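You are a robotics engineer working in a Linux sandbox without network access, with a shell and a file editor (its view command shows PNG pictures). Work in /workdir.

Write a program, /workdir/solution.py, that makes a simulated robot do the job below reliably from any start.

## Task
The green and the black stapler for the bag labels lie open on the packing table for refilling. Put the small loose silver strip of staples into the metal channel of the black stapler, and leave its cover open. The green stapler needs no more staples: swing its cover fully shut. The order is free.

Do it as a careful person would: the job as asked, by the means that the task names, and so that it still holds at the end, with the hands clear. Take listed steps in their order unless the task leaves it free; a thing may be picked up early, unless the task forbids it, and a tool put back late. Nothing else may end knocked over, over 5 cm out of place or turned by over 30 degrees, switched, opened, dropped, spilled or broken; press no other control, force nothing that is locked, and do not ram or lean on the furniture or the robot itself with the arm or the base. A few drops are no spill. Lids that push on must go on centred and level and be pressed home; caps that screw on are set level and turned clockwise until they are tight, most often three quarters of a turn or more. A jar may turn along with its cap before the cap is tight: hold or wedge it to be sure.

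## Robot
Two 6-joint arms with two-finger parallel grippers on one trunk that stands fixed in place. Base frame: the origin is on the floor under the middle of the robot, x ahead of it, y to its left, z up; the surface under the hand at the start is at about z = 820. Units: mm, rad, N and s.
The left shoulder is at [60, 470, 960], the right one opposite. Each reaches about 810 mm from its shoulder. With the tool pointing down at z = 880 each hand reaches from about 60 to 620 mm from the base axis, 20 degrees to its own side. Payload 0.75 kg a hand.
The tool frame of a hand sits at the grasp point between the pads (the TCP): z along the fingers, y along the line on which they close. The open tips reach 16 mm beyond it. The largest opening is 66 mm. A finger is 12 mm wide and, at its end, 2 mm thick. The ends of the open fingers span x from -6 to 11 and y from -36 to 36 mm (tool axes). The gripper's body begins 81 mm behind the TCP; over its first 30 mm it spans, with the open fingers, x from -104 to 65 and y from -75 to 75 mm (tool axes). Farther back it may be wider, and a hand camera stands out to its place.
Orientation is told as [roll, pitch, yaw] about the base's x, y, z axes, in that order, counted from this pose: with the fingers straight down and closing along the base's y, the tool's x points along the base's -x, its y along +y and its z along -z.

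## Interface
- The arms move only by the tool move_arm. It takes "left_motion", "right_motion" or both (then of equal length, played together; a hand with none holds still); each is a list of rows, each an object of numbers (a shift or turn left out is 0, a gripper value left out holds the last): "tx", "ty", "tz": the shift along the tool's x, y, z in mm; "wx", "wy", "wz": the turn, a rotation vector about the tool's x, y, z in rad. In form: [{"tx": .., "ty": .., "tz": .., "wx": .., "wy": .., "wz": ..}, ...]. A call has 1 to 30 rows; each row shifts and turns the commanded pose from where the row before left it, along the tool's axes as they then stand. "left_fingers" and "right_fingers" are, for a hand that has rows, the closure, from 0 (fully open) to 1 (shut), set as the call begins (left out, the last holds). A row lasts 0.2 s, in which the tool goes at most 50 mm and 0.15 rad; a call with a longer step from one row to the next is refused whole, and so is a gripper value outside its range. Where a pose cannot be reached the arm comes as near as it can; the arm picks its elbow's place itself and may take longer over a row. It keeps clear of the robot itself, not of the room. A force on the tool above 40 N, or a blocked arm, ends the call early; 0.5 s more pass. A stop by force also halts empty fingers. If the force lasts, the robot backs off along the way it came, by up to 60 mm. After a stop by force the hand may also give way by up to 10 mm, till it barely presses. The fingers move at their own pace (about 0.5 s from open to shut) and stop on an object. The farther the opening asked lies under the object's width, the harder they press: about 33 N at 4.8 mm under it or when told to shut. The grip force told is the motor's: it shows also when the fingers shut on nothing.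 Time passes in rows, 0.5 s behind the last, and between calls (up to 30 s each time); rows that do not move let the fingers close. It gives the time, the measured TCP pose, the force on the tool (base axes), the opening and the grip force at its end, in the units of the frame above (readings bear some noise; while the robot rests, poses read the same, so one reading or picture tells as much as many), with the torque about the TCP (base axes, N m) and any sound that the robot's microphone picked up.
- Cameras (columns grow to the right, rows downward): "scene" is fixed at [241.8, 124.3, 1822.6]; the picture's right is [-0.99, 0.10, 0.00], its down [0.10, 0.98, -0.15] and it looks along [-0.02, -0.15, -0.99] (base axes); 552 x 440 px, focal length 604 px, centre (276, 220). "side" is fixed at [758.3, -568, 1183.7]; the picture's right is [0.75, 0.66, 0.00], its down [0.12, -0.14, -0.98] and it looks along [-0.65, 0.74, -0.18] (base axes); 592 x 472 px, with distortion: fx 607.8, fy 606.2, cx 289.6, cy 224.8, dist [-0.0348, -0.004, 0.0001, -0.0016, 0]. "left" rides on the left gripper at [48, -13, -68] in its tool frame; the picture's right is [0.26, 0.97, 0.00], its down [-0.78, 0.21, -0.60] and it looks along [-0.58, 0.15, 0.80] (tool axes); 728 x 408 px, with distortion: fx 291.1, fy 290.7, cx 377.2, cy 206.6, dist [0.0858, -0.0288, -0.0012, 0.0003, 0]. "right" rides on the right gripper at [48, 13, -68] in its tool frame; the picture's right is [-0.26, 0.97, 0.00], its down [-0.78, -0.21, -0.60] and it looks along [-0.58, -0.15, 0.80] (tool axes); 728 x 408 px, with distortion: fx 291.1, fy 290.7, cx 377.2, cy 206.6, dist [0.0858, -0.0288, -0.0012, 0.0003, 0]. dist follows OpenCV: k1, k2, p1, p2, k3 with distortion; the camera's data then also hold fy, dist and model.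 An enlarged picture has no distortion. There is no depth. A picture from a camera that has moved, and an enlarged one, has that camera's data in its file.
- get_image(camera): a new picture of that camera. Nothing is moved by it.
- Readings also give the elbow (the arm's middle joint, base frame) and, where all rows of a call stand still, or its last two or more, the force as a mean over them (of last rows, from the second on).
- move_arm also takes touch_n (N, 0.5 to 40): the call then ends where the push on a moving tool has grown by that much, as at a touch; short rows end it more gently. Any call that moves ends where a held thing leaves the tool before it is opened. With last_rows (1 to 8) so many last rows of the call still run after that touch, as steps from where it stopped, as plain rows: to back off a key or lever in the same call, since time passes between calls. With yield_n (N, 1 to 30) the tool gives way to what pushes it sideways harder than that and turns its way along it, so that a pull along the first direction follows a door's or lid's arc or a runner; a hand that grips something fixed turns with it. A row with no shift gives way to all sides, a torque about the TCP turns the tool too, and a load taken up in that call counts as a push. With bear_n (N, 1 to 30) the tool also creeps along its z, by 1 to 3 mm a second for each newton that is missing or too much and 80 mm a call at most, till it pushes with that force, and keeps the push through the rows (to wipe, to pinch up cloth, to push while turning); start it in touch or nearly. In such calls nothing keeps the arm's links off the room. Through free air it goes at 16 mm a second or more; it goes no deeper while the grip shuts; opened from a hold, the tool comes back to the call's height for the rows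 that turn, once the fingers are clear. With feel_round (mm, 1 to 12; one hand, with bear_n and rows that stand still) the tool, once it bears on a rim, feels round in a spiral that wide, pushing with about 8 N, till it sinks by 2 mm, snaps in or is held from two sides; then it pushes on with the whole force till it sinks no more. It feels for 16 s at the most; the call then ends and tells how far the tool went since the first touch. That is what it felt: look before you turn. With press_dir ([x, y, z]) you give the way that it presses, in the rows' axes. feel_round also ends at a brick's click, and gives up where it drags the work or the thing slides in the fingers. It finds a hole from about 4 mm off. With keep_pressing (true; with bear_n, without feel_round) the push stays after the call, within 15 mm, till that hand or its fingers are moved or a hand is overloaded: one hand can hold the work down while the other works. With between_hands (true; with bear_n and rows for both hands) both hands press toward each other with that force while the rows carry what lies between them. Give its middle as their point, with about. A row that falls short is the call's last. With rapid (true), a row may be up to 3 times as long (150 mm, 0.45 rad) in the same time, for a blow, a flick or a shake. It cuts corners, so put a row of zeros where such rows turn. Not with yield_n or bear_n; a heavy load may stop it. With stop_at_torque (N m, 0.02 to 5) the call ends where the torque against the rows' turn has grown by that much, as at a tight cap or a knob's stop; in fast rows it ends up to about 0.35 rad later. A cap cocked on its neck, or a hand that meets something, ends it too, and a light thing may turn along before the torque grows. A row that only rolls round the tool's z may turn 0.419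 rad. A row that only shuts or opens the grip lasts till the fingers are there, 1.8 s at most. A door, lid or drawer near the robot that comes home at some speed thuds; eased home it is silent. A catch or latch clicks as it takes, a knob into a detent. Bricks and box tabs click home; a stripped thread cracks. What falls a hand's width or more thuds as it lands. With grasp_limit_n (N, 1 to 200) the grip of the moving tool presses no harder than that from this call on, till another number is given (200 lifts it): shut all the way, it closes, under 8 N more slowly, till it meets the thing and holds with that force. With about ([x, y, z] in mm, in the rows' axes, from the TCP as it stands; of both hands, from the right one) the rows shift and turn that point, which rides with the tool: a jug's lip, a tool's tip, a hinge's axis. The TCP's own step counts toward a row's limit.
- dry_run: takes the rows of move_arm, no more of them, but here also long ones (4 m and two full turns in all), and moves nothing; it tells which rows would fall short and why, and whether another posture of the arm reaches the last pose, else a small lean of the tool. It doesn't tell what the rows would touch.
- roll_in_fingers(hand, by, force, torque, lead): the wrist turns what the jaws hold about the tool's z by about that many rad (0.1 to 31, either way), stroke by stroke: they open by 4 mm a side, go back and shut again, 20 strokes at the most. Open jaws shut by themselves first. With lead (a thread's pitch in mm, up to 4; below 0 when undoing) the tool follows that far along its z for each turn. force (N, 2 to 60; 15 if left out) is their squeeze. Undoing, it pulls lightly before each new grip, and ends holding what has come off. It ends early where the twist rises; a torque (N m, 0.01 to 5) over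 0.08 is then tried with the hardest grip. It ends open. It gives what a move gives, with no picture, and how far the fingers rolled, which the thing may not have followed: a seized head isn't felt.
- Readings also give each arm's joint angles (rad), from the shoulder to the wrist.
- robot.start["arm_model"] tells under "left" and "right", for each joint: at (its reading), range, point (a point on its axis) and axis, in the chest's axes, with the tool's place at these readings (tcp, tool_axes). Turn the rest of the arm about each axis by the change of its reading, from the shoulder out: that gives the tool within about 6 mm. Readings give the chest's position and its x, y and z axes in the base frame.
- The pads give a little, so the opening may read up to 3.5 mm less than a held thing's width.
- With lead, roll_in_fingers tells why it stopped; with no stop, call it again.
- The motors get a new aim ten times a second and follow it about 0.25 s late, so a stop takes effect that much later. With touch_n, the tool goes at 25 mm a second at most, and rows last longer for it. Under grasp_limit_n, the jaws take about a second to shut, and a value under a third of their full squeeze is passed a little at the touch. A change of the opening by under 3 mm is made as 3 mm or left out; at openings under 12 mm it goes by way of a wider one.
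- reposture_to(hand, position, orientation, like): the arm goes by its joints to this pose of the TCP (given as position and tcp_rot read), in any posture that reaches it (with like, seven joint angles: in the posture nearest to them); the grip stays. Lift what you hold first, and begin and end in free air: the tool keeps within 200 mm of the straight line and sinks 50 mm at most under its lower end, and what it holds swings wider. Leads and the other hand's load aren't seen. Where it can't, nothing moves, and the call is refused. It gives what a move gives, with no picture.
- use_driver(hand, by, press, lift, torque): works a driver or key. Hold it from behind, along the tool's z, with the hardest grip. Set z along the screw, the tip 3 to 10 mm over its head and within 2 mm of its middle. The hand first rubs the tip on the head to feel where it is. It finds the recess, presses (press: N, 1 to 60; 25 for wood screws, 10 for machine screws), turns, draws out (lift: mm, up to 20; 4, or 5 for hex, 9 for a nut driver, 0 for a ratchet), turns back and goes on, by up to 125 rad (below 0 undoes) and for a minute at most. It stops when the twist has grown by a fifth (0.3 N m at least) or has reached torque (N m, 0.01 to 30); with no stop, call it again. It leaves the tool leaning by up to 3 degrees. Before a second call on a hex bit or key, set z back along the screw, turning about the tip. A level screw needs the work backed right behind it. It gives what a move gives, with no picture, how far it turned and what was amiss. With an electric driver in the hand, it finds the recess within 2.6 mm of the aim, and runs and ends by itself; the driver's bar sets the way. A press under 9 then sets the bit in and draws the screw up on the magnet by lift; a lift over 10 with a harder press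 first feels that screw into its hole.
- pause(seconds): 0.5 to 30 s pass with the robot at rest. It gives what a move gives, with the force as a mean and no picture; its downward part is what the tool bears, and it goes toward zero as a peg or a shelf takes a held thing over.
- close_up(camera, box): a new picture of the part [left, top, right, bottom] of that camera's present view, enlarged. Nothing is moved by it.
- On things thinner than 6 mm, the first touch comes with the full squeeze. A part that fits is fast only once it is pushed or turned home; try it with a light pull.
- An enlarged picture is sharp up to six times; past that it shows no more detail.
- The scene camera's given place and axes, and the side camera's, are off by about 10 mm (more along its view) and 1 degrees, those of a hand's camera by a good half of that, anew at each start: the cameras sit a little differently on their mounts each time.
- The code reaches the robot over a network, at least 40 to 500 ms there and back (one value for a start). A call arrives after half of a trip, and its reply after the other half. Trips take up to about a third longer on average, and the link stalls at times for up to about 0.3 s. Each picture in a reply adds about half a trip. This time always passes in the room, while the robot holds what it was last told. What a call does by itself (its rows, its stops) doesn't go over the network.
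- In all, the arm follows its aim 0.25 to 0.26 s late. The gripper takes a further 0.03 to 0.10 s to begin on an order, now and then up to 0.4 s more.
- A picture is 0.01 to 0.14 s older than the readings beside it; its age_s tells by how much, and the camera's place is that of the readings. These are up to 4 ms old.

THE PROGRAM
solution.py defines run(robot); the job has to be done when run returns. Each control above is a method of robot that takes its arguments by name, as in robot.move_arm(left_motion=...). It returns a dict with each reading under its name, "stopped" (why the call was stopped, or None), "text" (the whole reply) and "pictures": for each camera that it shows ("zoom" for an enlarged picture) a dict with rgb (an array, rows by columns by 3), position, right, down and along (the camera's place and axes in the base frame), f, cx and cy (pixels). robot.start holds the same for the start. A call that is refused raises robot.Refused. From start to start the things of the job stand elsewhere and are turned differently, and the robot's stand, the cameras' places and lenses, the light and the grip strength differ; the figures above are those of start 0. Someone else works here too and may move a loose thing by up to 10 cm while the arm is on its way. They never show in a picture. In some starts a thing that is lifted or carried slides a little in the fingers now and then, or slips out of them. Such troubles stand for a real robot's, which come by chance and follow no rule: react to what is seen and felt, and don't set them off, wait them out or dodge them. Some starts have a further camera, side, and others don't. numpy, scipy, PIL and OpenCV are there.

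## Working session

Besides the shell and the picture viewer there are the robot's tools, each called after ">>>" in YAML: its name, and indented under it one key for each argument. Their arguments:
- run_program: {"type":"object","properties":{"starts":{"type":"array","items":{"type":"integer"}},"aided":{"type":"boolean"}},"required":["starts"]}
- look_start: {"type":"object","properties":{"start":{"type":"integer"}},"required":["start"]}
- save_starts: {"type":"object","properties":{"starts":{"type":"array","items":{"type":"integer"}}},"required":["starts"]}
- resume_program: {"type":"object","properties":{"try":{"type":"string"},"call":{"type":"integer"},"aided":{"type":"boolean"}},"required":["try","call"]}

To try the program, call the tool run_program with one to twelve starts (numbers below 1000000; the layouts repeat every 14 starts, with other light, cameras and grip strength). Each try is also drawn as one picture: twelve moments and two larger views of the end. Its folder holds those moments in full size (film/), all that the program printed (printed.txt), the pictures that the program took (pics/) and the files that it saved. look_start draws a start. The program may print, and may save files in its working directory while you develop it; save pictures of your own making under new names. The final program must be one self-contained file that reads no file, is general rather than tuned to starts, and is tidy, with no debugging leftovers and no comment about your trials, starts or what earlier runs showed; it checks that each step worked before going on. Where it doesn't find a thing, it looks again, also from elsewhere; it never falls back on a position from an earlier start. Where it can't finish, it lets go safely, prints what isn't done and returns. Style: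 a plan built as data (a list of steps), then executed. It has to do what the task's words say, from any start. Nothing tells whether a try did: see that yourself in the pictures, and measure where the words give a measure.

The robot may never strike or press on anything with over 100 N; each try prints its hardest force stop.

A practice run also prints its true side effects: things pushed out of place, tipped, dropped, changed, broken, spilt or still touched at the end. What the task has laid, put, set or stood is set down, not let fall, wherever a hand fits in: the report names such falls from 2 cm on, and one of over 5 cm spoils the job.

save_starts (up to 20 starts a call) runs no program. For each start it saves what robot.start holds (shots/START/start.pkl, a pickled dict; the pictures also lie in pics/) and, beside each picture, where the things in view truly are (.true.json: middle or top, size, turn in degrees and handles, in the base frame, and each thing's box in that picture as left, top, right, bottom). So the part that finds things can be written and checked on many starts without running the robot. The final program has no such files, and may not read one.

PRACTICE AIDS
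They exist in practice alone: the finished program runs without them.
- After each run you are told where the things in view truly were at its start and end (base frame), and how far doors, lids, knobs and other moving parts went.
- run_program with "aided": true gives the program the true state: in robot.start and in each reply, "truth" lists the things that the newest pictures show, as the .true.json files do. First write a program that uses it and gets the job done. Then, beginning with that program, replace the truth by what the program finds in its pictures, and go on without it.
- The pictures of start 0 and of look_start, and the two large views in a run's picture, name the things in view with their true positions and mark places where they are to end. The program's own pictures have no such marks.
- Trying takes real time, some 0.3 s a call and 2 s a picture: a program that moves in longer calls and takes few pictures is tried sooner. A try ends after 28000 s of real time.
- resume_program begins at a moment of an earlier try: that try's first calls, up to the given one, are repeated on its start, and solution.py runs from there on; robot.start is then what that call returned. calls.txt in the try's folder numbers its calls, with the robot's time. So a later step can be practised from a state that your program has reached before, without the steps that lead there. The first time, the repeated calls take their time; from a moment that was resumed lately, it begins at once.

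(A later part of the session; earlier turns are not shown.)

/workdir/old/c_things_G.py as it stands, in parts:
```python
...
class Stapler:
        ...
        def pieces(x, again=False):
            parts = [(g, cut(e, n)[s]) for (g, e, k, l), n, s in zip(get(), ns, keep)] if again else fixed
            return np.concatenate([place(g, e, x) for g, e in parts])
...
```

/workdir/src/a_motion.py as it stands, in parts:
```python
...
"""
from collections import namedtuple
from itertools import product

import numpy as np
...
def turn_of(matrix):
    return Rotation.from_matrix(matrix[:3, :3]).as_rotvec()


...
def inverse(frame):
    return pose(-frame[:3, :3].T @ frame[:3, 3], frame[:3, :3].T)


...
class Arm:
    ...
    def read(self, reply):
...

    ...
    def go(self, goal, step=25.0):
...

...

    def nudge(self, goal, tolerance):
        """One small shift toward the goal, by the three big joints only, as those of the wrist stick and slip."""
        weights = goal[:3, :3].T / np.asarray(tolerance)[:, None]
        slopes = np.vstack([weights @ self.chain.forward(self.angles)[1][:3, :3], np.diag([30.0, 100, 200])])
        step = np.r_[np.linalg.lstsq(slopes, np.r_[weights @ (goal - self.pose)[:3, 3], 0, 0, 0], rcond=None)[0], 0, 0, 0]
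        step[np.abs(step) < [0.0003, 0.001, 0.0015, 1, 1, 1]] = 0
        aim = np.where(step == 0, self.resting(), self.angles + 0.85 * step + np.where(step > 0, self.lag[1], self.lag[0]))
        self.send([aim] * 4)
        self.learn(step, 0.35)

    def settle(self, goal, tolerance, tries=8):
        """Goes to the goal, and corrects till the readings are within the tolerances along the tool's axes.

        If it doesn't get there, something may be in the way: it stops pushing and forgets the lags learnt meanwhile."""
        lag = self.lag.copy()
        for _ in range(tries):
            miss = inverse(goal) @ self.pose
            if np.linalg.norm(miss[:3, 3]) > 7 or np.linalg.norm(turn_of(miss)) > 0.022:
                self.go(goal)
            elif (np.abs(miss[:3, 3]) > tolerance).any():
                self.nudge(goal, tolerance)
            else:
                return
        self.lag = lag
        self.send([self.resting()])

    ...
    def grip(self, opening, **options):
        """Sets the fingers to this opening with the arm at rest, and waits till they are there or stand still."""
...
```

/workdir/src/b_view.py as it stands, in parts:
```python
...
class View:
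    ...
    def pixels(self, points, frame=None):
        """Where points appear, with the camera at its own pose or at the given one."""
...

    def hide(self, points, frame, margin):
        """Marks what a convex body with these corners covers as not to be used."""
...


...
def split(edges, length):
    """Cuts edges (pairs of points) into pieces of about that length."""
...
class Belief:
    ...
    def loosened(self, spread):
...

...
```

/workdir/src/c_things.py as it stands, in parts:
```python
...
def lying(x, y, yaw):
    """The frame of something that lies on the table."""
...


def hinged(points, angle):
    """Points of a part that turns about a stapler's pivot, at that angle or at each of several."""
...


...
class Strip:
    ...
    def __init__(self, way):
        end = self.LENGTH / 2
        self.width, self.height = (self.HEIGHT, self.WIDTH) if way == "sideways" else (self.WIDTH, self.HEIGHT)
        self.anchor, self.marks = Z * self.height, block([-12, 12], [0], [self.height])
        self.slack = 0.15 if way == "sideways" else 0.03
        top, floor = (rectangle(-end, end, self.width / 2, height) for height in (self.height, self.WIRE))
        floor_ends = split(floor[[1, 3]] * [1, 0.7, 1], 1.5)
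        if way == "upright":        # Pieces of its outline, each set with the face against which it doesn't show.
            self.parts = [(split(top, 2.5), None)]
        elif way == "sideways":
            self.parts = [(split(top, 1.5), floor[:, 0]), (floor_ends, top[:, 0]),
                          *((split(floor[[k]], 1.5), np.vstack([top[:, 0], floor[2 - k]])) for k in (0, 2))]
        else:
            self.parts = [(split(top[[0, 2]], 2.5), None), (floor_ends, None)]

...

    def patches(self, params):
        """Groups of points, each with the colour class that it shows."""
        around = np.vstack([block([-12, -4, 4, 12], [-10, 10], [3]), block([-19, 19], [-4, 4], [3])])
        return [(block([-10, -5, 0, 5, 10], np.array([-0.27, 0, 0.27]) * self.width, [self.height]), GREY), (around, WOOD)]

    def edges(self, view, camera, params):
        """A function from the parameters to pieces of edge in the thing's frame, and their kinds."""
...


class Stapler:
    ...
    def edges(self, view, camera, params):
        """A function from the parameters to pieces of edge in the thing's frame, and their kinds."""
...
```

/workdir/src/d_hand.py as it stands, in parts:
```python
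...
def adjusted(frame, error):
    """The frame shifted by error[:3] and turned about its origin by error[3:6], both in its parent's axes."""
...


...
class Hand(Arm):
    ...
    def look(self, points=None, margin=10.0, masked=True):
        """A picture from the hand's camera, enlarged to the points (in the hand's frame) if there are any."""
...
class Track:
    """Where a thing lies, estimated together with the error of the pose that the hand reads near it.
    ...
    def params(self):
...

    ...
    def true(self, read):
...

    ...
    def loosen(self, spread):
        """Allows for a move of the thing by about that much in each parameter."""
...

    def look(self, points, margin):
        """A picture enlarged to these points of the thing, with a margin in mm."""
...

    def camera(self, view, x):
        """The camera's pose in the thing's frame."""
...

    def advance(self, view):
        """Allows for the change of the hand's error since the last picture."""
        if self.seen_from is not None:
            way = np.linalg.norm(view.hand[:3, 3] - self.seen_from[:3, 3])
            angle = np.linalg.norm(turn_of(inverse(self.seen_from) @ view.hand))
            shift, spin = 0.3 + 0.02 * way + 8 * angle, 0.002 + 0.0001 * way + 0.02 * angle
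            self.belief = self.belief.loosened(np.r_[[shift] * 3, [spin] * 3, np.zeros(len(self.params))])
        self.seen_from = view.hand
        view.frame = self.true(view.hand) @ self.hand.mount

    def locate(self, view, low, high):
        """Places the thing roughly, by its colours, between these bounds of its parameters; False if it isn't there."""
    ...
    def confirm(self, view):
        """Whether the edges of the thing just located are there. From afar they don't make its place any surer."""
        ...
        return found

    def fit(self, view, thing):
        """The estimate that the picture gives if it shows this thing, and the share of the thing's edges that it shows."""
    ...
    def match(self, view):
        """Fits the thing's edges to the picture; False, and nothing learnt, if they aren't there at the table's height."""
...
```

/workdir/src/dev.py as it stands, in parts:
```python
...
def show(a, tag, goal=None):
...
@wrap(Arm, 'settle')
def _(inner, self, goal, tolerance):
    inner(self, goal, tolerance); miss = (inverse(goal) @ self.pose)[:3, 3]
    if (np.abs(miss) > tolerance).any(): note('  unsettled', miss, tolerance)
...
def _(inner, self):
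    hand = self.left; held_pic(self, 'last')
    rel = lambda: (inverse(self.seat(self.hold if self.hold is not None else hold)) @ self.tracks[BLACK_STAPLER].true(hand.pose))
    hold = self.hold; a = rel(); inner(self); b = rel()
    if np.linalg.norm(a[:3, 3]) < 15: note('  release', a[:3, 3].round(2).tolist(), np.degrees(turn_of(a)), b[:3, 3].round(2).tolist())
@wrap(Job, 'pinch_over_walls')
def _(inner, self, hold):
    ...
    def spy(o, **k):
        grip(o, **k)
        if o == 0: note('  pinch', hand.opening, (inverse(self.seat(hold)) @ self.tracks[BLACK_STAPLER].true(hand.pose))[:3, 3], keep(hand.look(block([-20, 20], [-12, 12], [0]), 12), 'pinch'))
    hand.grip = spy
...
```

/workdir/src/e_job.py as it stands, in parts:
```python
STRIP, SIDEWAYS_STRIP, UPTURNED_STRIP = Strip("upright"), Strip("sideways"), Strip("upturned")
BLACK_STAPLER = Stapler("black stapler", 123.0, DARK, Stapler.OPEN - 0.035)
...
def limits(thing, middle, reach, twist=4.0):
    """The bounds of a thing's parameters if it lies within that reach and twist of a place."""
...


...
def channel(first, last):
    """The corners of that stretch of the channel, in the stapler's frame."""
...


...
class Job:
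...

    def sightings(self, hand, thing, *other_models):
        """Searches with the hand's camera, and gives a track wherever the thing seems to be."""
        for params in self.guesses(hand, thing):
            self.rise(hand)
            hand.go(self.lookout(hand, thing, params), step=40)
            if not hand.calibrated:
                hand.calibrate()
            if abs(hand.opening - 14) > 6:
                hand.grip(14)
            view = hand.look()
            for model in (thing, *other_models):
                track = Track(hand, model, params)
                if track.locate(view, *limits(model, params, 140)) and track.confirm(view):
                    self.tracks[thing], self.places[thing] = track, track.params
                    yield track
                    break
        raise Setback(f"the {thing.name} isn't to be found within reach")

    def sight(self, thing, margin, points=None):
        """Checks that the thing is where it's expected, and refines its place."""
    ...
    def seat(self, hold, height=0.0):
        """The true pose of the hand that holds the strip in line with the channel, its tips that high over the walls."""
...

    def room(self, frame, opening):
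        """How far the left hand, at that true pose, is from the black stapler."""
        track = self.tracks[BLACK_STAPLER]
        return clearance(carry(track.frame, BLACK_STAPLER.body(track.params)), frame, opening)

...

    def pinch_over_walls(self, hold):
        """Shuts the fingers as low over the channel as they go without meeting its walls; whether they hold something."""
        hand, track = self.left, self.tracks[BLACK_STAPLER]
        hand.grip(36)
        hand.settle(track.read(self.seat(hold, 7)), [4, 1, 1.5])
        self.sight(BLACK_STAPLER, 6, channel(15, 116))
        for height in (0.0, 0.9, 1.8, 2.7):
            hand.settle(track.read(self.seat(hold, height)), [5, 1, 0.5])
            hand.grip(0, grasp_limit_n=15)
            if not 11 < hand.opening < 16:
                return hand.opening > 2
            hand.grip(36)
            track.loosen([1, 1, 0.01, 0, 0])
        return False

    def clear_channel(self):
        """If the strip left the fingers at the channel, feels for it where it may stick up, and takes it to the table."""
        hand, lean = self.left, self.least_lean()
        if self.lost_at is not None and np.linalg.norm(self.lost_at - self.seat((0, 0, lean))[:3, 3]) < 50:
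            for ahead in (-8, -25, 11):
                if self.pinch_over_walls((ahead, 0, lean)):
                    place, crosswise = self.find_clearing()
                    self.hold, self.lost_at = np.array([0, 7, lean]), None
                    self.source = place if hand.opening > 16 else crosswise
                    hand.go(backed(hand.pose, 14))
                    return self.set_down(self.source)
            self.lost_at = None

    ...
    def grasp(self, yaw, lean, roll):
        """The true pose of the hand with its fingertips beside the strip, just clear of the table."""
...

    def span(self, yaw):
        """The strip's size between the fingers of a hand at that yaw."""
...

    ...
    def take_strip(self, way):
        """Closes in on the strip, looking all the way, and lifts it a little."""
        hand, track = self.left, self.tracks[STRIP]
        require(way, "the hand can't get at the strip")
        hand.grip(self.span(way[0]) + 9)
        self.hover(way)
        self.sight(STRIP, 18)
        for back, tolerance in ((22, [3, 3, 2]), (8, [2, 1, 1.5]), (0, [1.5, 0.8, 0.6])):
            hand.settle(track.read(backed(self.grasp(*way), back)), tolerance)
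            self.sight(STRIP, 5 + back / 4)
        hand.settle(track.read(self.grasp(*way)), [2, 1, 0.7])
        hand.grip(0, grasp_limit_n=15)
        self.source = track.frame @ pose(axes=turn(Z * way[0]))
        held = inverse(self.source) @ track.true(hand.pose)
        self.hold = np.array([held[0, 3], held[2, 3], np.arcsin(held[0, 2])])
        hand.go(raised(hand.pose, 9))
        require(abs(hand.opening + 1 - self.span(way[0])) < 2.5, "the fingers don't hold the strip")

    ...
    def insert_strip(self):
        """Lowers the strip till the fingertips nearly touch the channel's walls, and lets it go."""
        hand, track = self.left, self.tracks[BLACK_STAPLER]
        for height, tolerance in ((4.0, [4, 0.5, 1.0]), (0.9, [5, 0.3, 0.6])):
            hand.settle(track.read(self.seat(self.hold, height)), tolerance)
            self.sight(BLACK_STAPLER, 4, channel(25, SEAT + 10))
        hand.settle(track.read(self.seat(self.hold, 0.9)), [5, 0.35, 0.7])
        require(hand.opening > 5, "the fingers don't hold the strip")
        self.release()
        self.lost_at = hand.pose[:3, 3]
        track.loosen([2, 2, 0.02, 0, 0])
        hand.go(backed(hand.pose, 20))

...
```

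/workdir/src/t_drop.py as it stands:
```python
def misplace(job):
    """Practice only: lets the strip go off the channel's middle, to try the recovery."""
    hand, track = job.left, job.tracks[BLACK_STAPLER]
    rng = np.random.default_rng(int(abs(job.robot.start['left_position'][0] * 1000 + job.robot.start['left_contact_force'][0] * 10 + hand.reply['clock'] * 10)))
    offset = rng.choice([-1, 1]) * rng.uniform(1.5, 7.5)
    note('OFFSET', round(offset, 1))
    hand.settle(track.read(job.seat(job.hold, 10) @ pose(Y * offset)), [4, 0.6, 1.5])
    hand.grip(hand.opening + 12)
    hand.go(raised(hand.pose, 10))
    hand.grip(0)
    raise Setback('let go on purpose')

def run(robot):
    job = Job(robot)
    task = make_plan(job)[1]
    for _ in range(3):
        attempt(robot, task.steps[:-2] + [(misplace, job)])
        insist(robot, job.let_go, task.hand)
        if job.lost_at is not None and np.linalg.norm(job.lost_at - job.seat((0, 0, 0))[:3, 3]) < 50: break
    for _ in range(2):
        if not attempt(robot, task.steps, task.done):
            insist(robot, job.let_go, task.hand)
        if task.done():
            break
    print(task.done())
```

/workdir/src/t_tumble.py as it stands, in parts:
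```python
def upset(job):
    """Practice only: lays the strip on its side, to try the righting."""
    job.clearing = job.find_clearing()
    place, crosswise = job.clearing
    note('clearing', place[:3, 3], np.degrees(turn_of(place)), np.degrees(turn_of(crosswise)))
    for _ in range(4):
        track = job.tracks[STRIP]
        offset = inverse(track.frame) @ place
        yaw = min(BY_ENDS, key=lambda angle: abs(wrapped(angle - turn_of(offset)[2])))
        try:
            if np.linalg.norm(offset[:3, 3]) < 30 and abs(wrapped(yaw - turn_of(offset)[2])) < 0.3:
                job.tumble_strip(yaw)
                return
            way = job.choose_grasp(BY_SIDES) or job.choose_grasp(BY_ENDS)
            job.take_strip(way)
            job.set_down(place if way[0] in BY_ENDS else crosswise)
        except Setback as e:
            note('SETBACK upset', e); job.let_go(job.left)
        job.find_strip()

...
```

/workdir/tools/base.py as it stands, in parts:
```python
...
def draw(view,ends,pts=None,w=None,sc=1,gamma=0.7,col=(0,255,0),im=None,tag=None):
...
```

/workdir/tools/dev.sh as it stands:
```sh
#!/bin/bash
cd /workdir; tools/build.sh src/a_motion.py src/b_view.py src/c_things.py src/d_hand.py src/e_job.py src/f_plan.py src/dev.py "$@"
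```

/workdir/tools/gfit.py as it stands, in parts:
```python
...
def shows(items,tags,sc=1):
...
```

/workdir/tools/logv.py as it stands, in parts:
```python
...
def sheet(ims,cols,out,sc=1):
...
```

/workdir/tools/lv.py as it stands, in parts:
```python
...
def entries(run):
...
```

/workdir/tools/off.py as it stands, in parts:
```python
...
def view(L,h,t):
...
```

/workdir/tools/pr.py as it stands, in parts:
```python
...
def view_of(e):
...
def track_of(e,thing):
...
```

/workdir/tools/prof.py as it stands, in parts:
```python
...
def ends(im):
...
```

View /workdir/view/m.png

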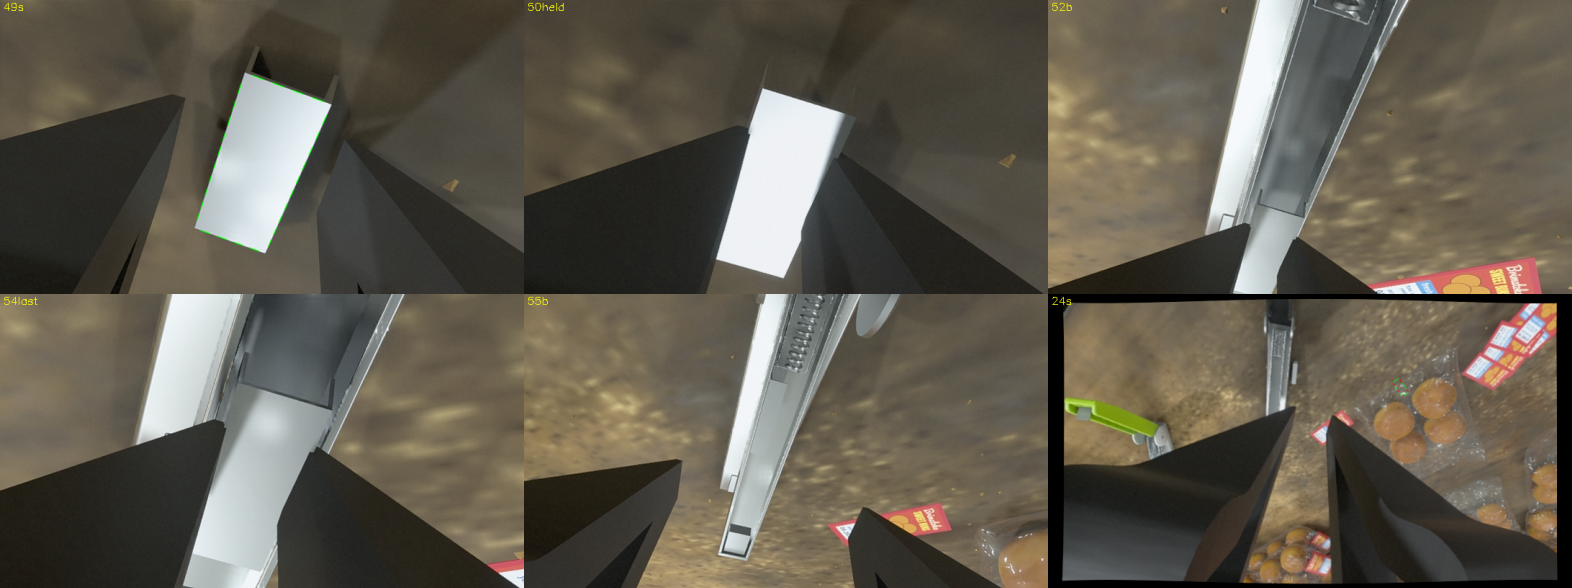

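```bash
cd /workdir && grep -h "held \[" runs/03[0134]*/dev.txt | sed 's/.*held//' | tr -d '[]' | awk '{printf "%s/%s ", $2, $3}'; echo; python3 - <<'E'
p='src/a_motion.py'; s=open(p).read()
s=s.replace('''    def nudge(self, goal, tolerance):
        """One small shift toward the goal, by the three big joints only, as those of the wrist stick and slip."""
        weights = goal[:3, :3].T / np.asarray(tolerance)[:, None]
''','''    def nudge(self, goal, weights):
        """One small shift toward the goal, by the three big joints only, as those of the wrist stick and slip."""
''')
s=s.replace('''    def settle(self, goal, tolerance, tries=8):
        """Goes to the goal, and corrects till the readings are within the tolerances along the tool's axes.

        If it doesn't get there, something may be in the way: it stops pushing and forgets the lags learnt meanwhile."""
        lag = self.lag.copy()
        for _ in range(tries):
            miss = inverse(goal) @ self.pose
            if np.linalg.norm(miss[:3, 3]) > 7 or np.linalg.norm(turn_of(miss)) > 0.022:
                self.go(goal)
            elif (np.abs(miss[:3, 3]) > tolerance).any():
                self.nudge(goal, tolerance)
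''','''    def settle(self, goal, tolerance, frame=None):
        """Goes to the goal, and corrects till the readings are within the tolerances along its axes, or that frame's.

        If it doesn't get there, something may be in the way: it stops pushing and forgets the lags learnt meanwhile."""
        lag = self.lag.copy()
        weights = (goal if frame is None else frame)[:3, :3].T / np.asarray(tolerance)[:, None]
        for _ in range(8):
            miss = (goal - self.pose)[:3, 3]
            if np.linalg.norm(miss) > 7 or np.linalg.norm(turn_of(inverse(goal) @ self.pose)) > 0.022:
                self.go(goal)
            elif np.abs(weights @ miss).max() > 1:
                self.nudge(goal, weights)
''')
open(p,'w').write(s)

p='src/d_hand.py'; s=open(p).read()
s=s.replace("self.belief = self.belief.loosened(np.r_[[shift] * 3, [spin] * 3, np.zeros(len(self.params))])",
            "self.belief = self.belief.loosened(np.r_[shift, shift, min(shift, 5), [spin] * 3, np.zeros(len(self.params))])")
open(p,'w').write(s)

p='src/c_things.py'; s=open(p).read()
s=s.replace('''    def patches(self, params):
        """Groups of points, each with the colour class that it shows."""
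        spots = np.linspace(18''','''    def hide(self, view, camera, params):
        """Marks what the stapler covers in the picture, taken from that pose in its frame, as not to be used."""
        for corners in (self.base, hinged(self.magazine, params[4]), hinged(self.cover, params[3])):
            view.hide(corners, camera, 1)

    def patches(self, params):
        """Groups of points, each with the colour class that it shows."""
        spots = np.linspace(18''')
open(p,'w').write(s)

p='src/e_job.py'; s=open(p).read()
s=s.replace('''            view = hand.look()
            for model in (thing, *other_models):
                track = Track(hand, model, params)
                if track.locate(view, *limits(model, params, 140)) and track.confirm(view):
                    self.tracks[thing], self.places[thing] = track, track.params
                    yield track
                    break
''','''            view = hand.look()
            if thing is STRIP:
                self.hide_stapler(view)
            for reach, model in product((40, 140), (thing, *other_models)):
                track = Track(hand, model, params)
                if track.locate(view, *limits(model, params, reach)) and track.confirm(view):
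                    self.tracks[thing], self.places[thing] = track, track.params
                    yield track
''')
s=s.replace('''    def sightings(self''','''    def hide_stapler(self, view):
        """Leaves the black stapler out of the picture, since parts of it look like the strip."""
        track = copy(self.tracks[BLACK_STAPLER])
        if track.match(view):
            BLACK_STAPLER.hide(view, track.camera(view, track.belief.mean), track.params)

    def sightings(self''')
s=s.replace('''    def room(self, frame, opening):''','''    def settle_at_seat(self, hold, height, tolerance):
        """Brings the left hand to that pose, to these tolerances along, across and over the channel."""
        self.left.settle(self.tracks[BLACK_STAPLER].read(self.seat(hold, height)), tolerance, self.seat((0, 0, 0)))

    def room(self, frame, opening):''')
i=s.index('    def pinch_over_walls'); j=s.index('    def clear_channel')
s=s[:i]+'''    def pinch_over_walls(self, hold):
        """Shuts the fingers just over the channel's walls, a little higher if they meet them; whether they hold something."""
        hand, track, height = self.left, self.tracks[BLACK_STAPLER], 0.7
        hand.grip(36)
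        self.settle_at_seat(hold, 7, [4, 1, 1.5])
        self.sight(BLACK_STAPLER, 6, channel(15, 116))
        for _ in range(5):
            self.settle_at_seat(hold, height, [5, 1, 0.4])
            hand.grip(0, grasp_limit_n=15)
            track.loosen([1, 1, 0.01, 0, 0])
            if 11 < hand.opening < 16:
                height += 0.6
            elif (track.true(hand.pose) - self.seat(hold, height))[:3, 3] @ -self.seat((0, 0, 0))[:3, 2] < 0.7:
                return hand.opening > 2
            hand.grip(36)
        return False

'''+s[j:]
s=s.replace('''            hand.settle(track.read(self.seat(self.hold, height)), tolerance)
''','''            self.settle_at_seat(self.hold, height, tolerance)
''').replace('''        hand.settle(track.read(self.seat(self.hold, 0.9)), [5, 0.35, 0.7])
''','''        self.settle_at_seat(self.hold, 0.9, [5, 0.35, 0.7])
''')
open(p,'w').write(s)
p='src/a_motion.py'; s=open(p).read()
s=s.replace("from collections import namedtuple\n","from collections import namedtuple\nfrom copy import copy\n")
open(p,'w').write(s)
p='src/dev.py'; s=open(p).read()
s=s.replace('''def _(inner, self, goal, tolerance):
    inner(self, goal, tolerance); miss = (inverse(goal) @ self.pose)[:3, 3]''','''def _(inner, self, goal, tolerance, frame=None):
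    inner(self, goal, tolerance, frame); miss = (self.pose - goal)[:3, 3] @ (goal if frame is None else frame)[:3, :3]''')
s=s.replace("(inverse(self.seat(hold)) @ self.tracks[BLACK_STAPLER].true(hand.pose))[:3, 3], keep","(self.tracks[BLACK_STAPLER].true(hand.pose) - self.seat(hold))[:3, 3] @ self.seat((0, 0, 0))[:3, :3], keep")
s=s.replace("    hold = self.hold; a = rel(); inner(self); b = rel()\n","    hold = self.hold; a = rel(); inner(self); b = rel(); R = self.seat((0, 0, 0))[:3, :3].T @ self.seat(hold)[:3, :3]; a[:3, 3] = R @ a[:3, 3]; b[:3, 3] = R @ b[:3, 3]\n")
open(p,'w').write(s)
E
cd tools; cat > side.py <<'E'
from pr import *
import sys
def cases():
    for d in sorted(glob.glob('/workdir/runs/02[1-9]*')+glob.glob('/workdir/runs/03[5-9]*')):
        try: L=entries(d.split('/')[-1])
        except Exception: continue
        for e in L:
            if e['tag'][-1]=='w' and 'seen' in e and 'prior' in e and e['f']>700: yield d[-11:],e
if __name__=='__main__':
  for name,e in cases():
    v=view_of(e); t=track_of(e,SIDEWAYS_STRIP); t.advance(v); b,s=t.fit(v,SIDEWAYS_STRIP)
    rel=inverse(lying(*b.mean[6:9]))@adjusted(v.hand,b.mean); old=inverse(lying(*e['post'][0][6:9]))@adjusted(v.hand,e['post'][0])
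    print(name,e['tag'],int(e['ok']),f'{s:.2f} z{b.mean[2]:.1f}',(rel-old)[:3,3].round(1),end=' | ')
E
python3 side.py | fold -w 230
```

```text
0.3/-0.2 1.8/0.2 2.4/12.1 1.4/0.2 0.8/3.9 3.3/4.2 1.9/11.9 2.2/15.9 1.9/7.8 1./0.1 2.1/7.7 1.2/-0.3 1.2/12. 2.6/16.4 1.7/4.2 2.3/8.2 1.5/-0.1 1.1/0.2 2./8.2 1./-3.7 1.3/8. 1.4/0. 1.5/0.1 1.6/0. 1.5/12.2 1.5/16.2 1.6/15.3 
/021_start0 37w 1 0.96 z-0.8 [-0.6  0.3  1.3] | /021_start0 38w 1 1.00 z0.0 [ 0.   0.  -0.1] | /021_start0 39w 0 0.01 z0.2 [ 0. -0.  0.] | /022_start0 35w 1 0.98 z-0.3 [0.1 4.2 0.1] | /022_start0 36w 1 0.99 z5.9 [ 0.1 -2.4  1.6] |
 /022_start0 37w 1 0.98 z6.2 [-0.  -0.3  0.5] | /022_start0 38w 1 1.00 z6.2 [ 0.  -0.1  0.3] | /022_start0 39w 1 1.00 z6.3 [0.  0.1 0.2] | /022_start0 47w 1 0.98 z-0.2 [0.1 3.5 0.1] | /022_start0 48w 1 0.99 z6.0 [ 0.2 -2.4  1.7] |
 /022_start0 49w 1 0.98 z6.1 [-0.  -0.3  0.5] | /022_start0 50w 1 1.00 z6.3 [ 0.  -0.1  0.3] | /022_start0 51w 1 1.00 z6.3 [0.  0.1 0.2] | /022_start0 59w 1 0.98 z-0.5 [-0.1 -3.7  0.1] | /022_start0 60w 1 1.00 z5.6 [-0.1  2.5  1.7
] | /022_start0 61w 1 0.98 z5.7 [0.  0.4 0.6] | /022_start0 62w 1 1.00 z6.1 [-0.   0.1  0.3] | /022_start0 63w 1 1.00 z6.2 [-0.  -0.1  0.2] | /023_start0 27w 1 0.98 z-0.5 [-0.1 -4.   0.1] | /023_start0 28w 1 0.99 z6.1 [-0.2  2.6  
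1.7] | /023_start0 29w 1 0.98 z6.4 [0.  0.4 0.6] | /023_start0 30w 1 1.00 z6.5 [-0.   0.   0.4] | /023_start0 31w 1 1.00 z6.5 [-0.  -0.1  0.2] | /023_start0 60w 1 0.51 z7.0 [ 30.2   1.5 -32.5] | /023_start0 67w 1 0.62 z11.8 [ -6.9
   4.1 -13.9] | 024_start17 27w 1 0.95 z-1.6 [-0.1 -2.4  0.1] | 024_start17 28w 1 1.00 z-1.2 [0.  0.9 0.7] | 024_start17 29w 1 1.00 z-1.1 [0.  0.2 0.3] | 024_start17 30w 1 1.00 z-1.1 [-0.   0.   0.2] | 024_start17 31w 1 1.00 z-1.2
 [-0.  -0.   0.1] | 025_start17 34w 1 0.94 z-1.6 [0.1 1.8 0.1] | 025_start17 35w 1 1.00 z-1.1 [-0.  -0.9  0.7] | 025_start17 36w 1 1.00 z-1.0 [ 0.  -0.1  0.3] | 025_start17 37w 1 0.99 z-1.2 [ 0.  -0.   0.2] | 025_start17 38w 1 1.0
0 z-1.1 [0.  0.1 0.1] | 025_start17 50w 1 0.99 z-1.3 [ 0.  -0.3  0.1] | 025_start17 51w 1 0.96 z-1.9 [-0.1 -0.1  0.1] | 025_start17 52w 1 0.95 z-1.4 [-0.1 -0.1  0.3] | 025_start17 53w 1 0.98 z-1.5 [-0.   0.   0.1] | 025_start17 54
w 1 1.00 z-1.4 [0.  0.  0.1] | 026_start36 14w 0 0.01 z-1.9 [-0.1 -0.9  0. ] | 026_start44 21w 1 0.64 z-32.6 [-13.7  -4.9 -25.5] | 026_start44 22w 1 0.51 z15.0 [-0.  0.  0.] | 026_start44 23w 1 0.54 z12.4 [0. 0. 0.] | 026_start44 
24w 0 0.45 z12.9 [-0.6 -2.3  0.5] | /035_start0 26w 1 1.00 z-0.8 [0. 0. 0.] | /035_start0 27w 0 0.95 z3.2 [-5.5  2.4  4. ] | /035_start0 32w 1 1.00 z-0.7 [-0.  0.  0.] | /035_start0 33w 0 0.95 z3.0 [-4.4  2.7  3.7] | /035_start3 5
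2w 1 1.00 z-1.7 [-0. -0.  0.] | /035_start3 53w 0 0.96 z-0.9 [ 4.  -3.6  0.8] | 
```

```bash
cd /workdir && python3 - <<'E'
p='src/c_things.py'; s=open(p).read()
s=s.replace('''        if way == "upright":        # Pieces of its outline, each set with the face against which it doesn't show.
''','''        if way == "upright":        # Pieces of its edges, each set with the face against which it may not show.
''')
open('/tmp/c_old.py','w').write(open(p).read())
E
cd tools; python3 - <<'E'
from pr import *
a=entries('035_start0'); b=entries('035_start3'); c=entries('025_start17'); ims=[]
for e in (a[27],a[33],b[53],c[34],c[50],a[26]):
    v=view_of(e); t=track_of(e,SIDEWAYS_STRIP); t.advance(v)
    cam=t.camera(v,t.belief.mean); pieces,kinds=SIDEWAYS_STRIP.edges(v,cam,t.params)
    bb,s=t.fit(v,SIDEWAYS_STRIP); ends=v.pixels(pieces(0),t.camera(v,bb.mean))
    im=draw(v,ends,tag=e['tag']); c0=ends.reshape(-1,2).mean(0).astype(int)
    im=np.pad(im,((100,100),(160,160),(0,0))); ims.append(im[c0[1]:c0[1]+200,c0[0]:c0[0]+320])
sheet(ims,3,'/workdir/view/m.png',1.5)
E
```

```text
(no output)
```

View /workdir/view/m.png

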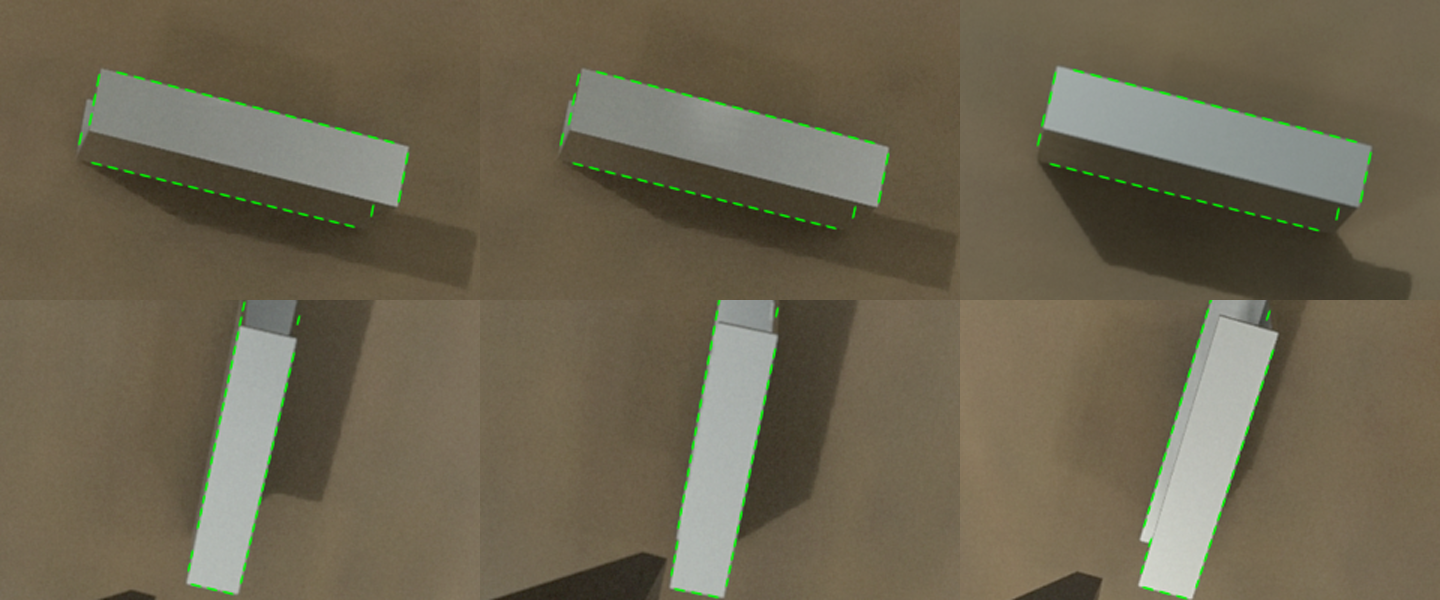

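```bash
cd /workdir && python3 - <<'E'
p='src/c_things.py'; s=open(p).read()
s=s.replace("*((split(floor[[k]], 1.5), np.vstack","*((split(floor[[k]], 3.0), np.vstack")
open(p,'w').write(s)
p='src/e_job.py'; s=open(p).read()
s=s.replace('''        hand.settle(track.read(self.grasp(*way)), [2, 1, 0.7])
        hand.grip(0, grasp_limit_n=15)
''','''        for _ in range(3):
            hand.grip(self.span(way[0]) + 9)
            hand.settle(track.read(self.grasp(*way)), [2, 1, 0.7])
            hand.grip(0, grasp_limit_n=15)
            if track.true(hand.pose)[2, 3] < self.grasp(*way)[2, 3] + 1.3:
                break
''')
open(p,'w').write(s)
p='src/t_drop.py'; s=open(p).read()
s=s.replace("rng.uniform(1.5, 7.5)","rng.uniform(1.5, 6)").replace("    for _ in range(2):\n        if not","    for _ in range(4):\n        if not")
open(p,'w').write(s)
E
cd tools; python3 side.py | tr '|' '\n' | awk '{printf "%s:%s ", $2, $4}' | fold -w 220; cd ..; tools/dev.sh src/t_drop.py; cat > tools/drop.sh <<'E'
#!/bin/bash
for d in /workdir/runs/$1_*; do echo "== $(basename $d) $(tail -1 $d/printed.txt)"; sed -n '/OFFSET/,$p' $d/dev.txt | grep "OFFSET\|pinch \|SETBACK\|way_up\|^> tumble\|release" | sed 's/np.float64//g; s/[0-9]*pinch$//' | cut -c1-90 | tr -s ' ' | tr '\n' ';' | fold -w 220; echo; done
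E
chmod +x tools/drop.sh
```

```text
37w:0.95 38w:1.00 39w:0.01 35w:1.00 36w:0.99 37w:0.98 38w:1.00 39w:1.00 47w:1.00 48w:0.99 49w:0.98 50w:1.00 51w:1.00 59w:1.00 60w:1.00 61w:0.98 62w:1.00 63w:1.00 27w:1.00 28w:0.99 29w:0.98 30w:1.00 31w:1.00 60w:0.64 67w:
0.47 27w:1.00 28w:1.00 29w:1.00 30w:1.00 31w:1.00 34w:0.97 35w:1.00 36w:1.00 37w:0.99 38w:1.00 50w:1.00 51w:0.95 52w:0.94 53w:0.97 54w:1.00 14w:0.02 21w:0.64 22w:0.67 23w:0.67 24w:0.55 26w:0.97 27w:0.94 32w:0.98 33w:0.94
 52w:1.00 53w:0.96 : 
```

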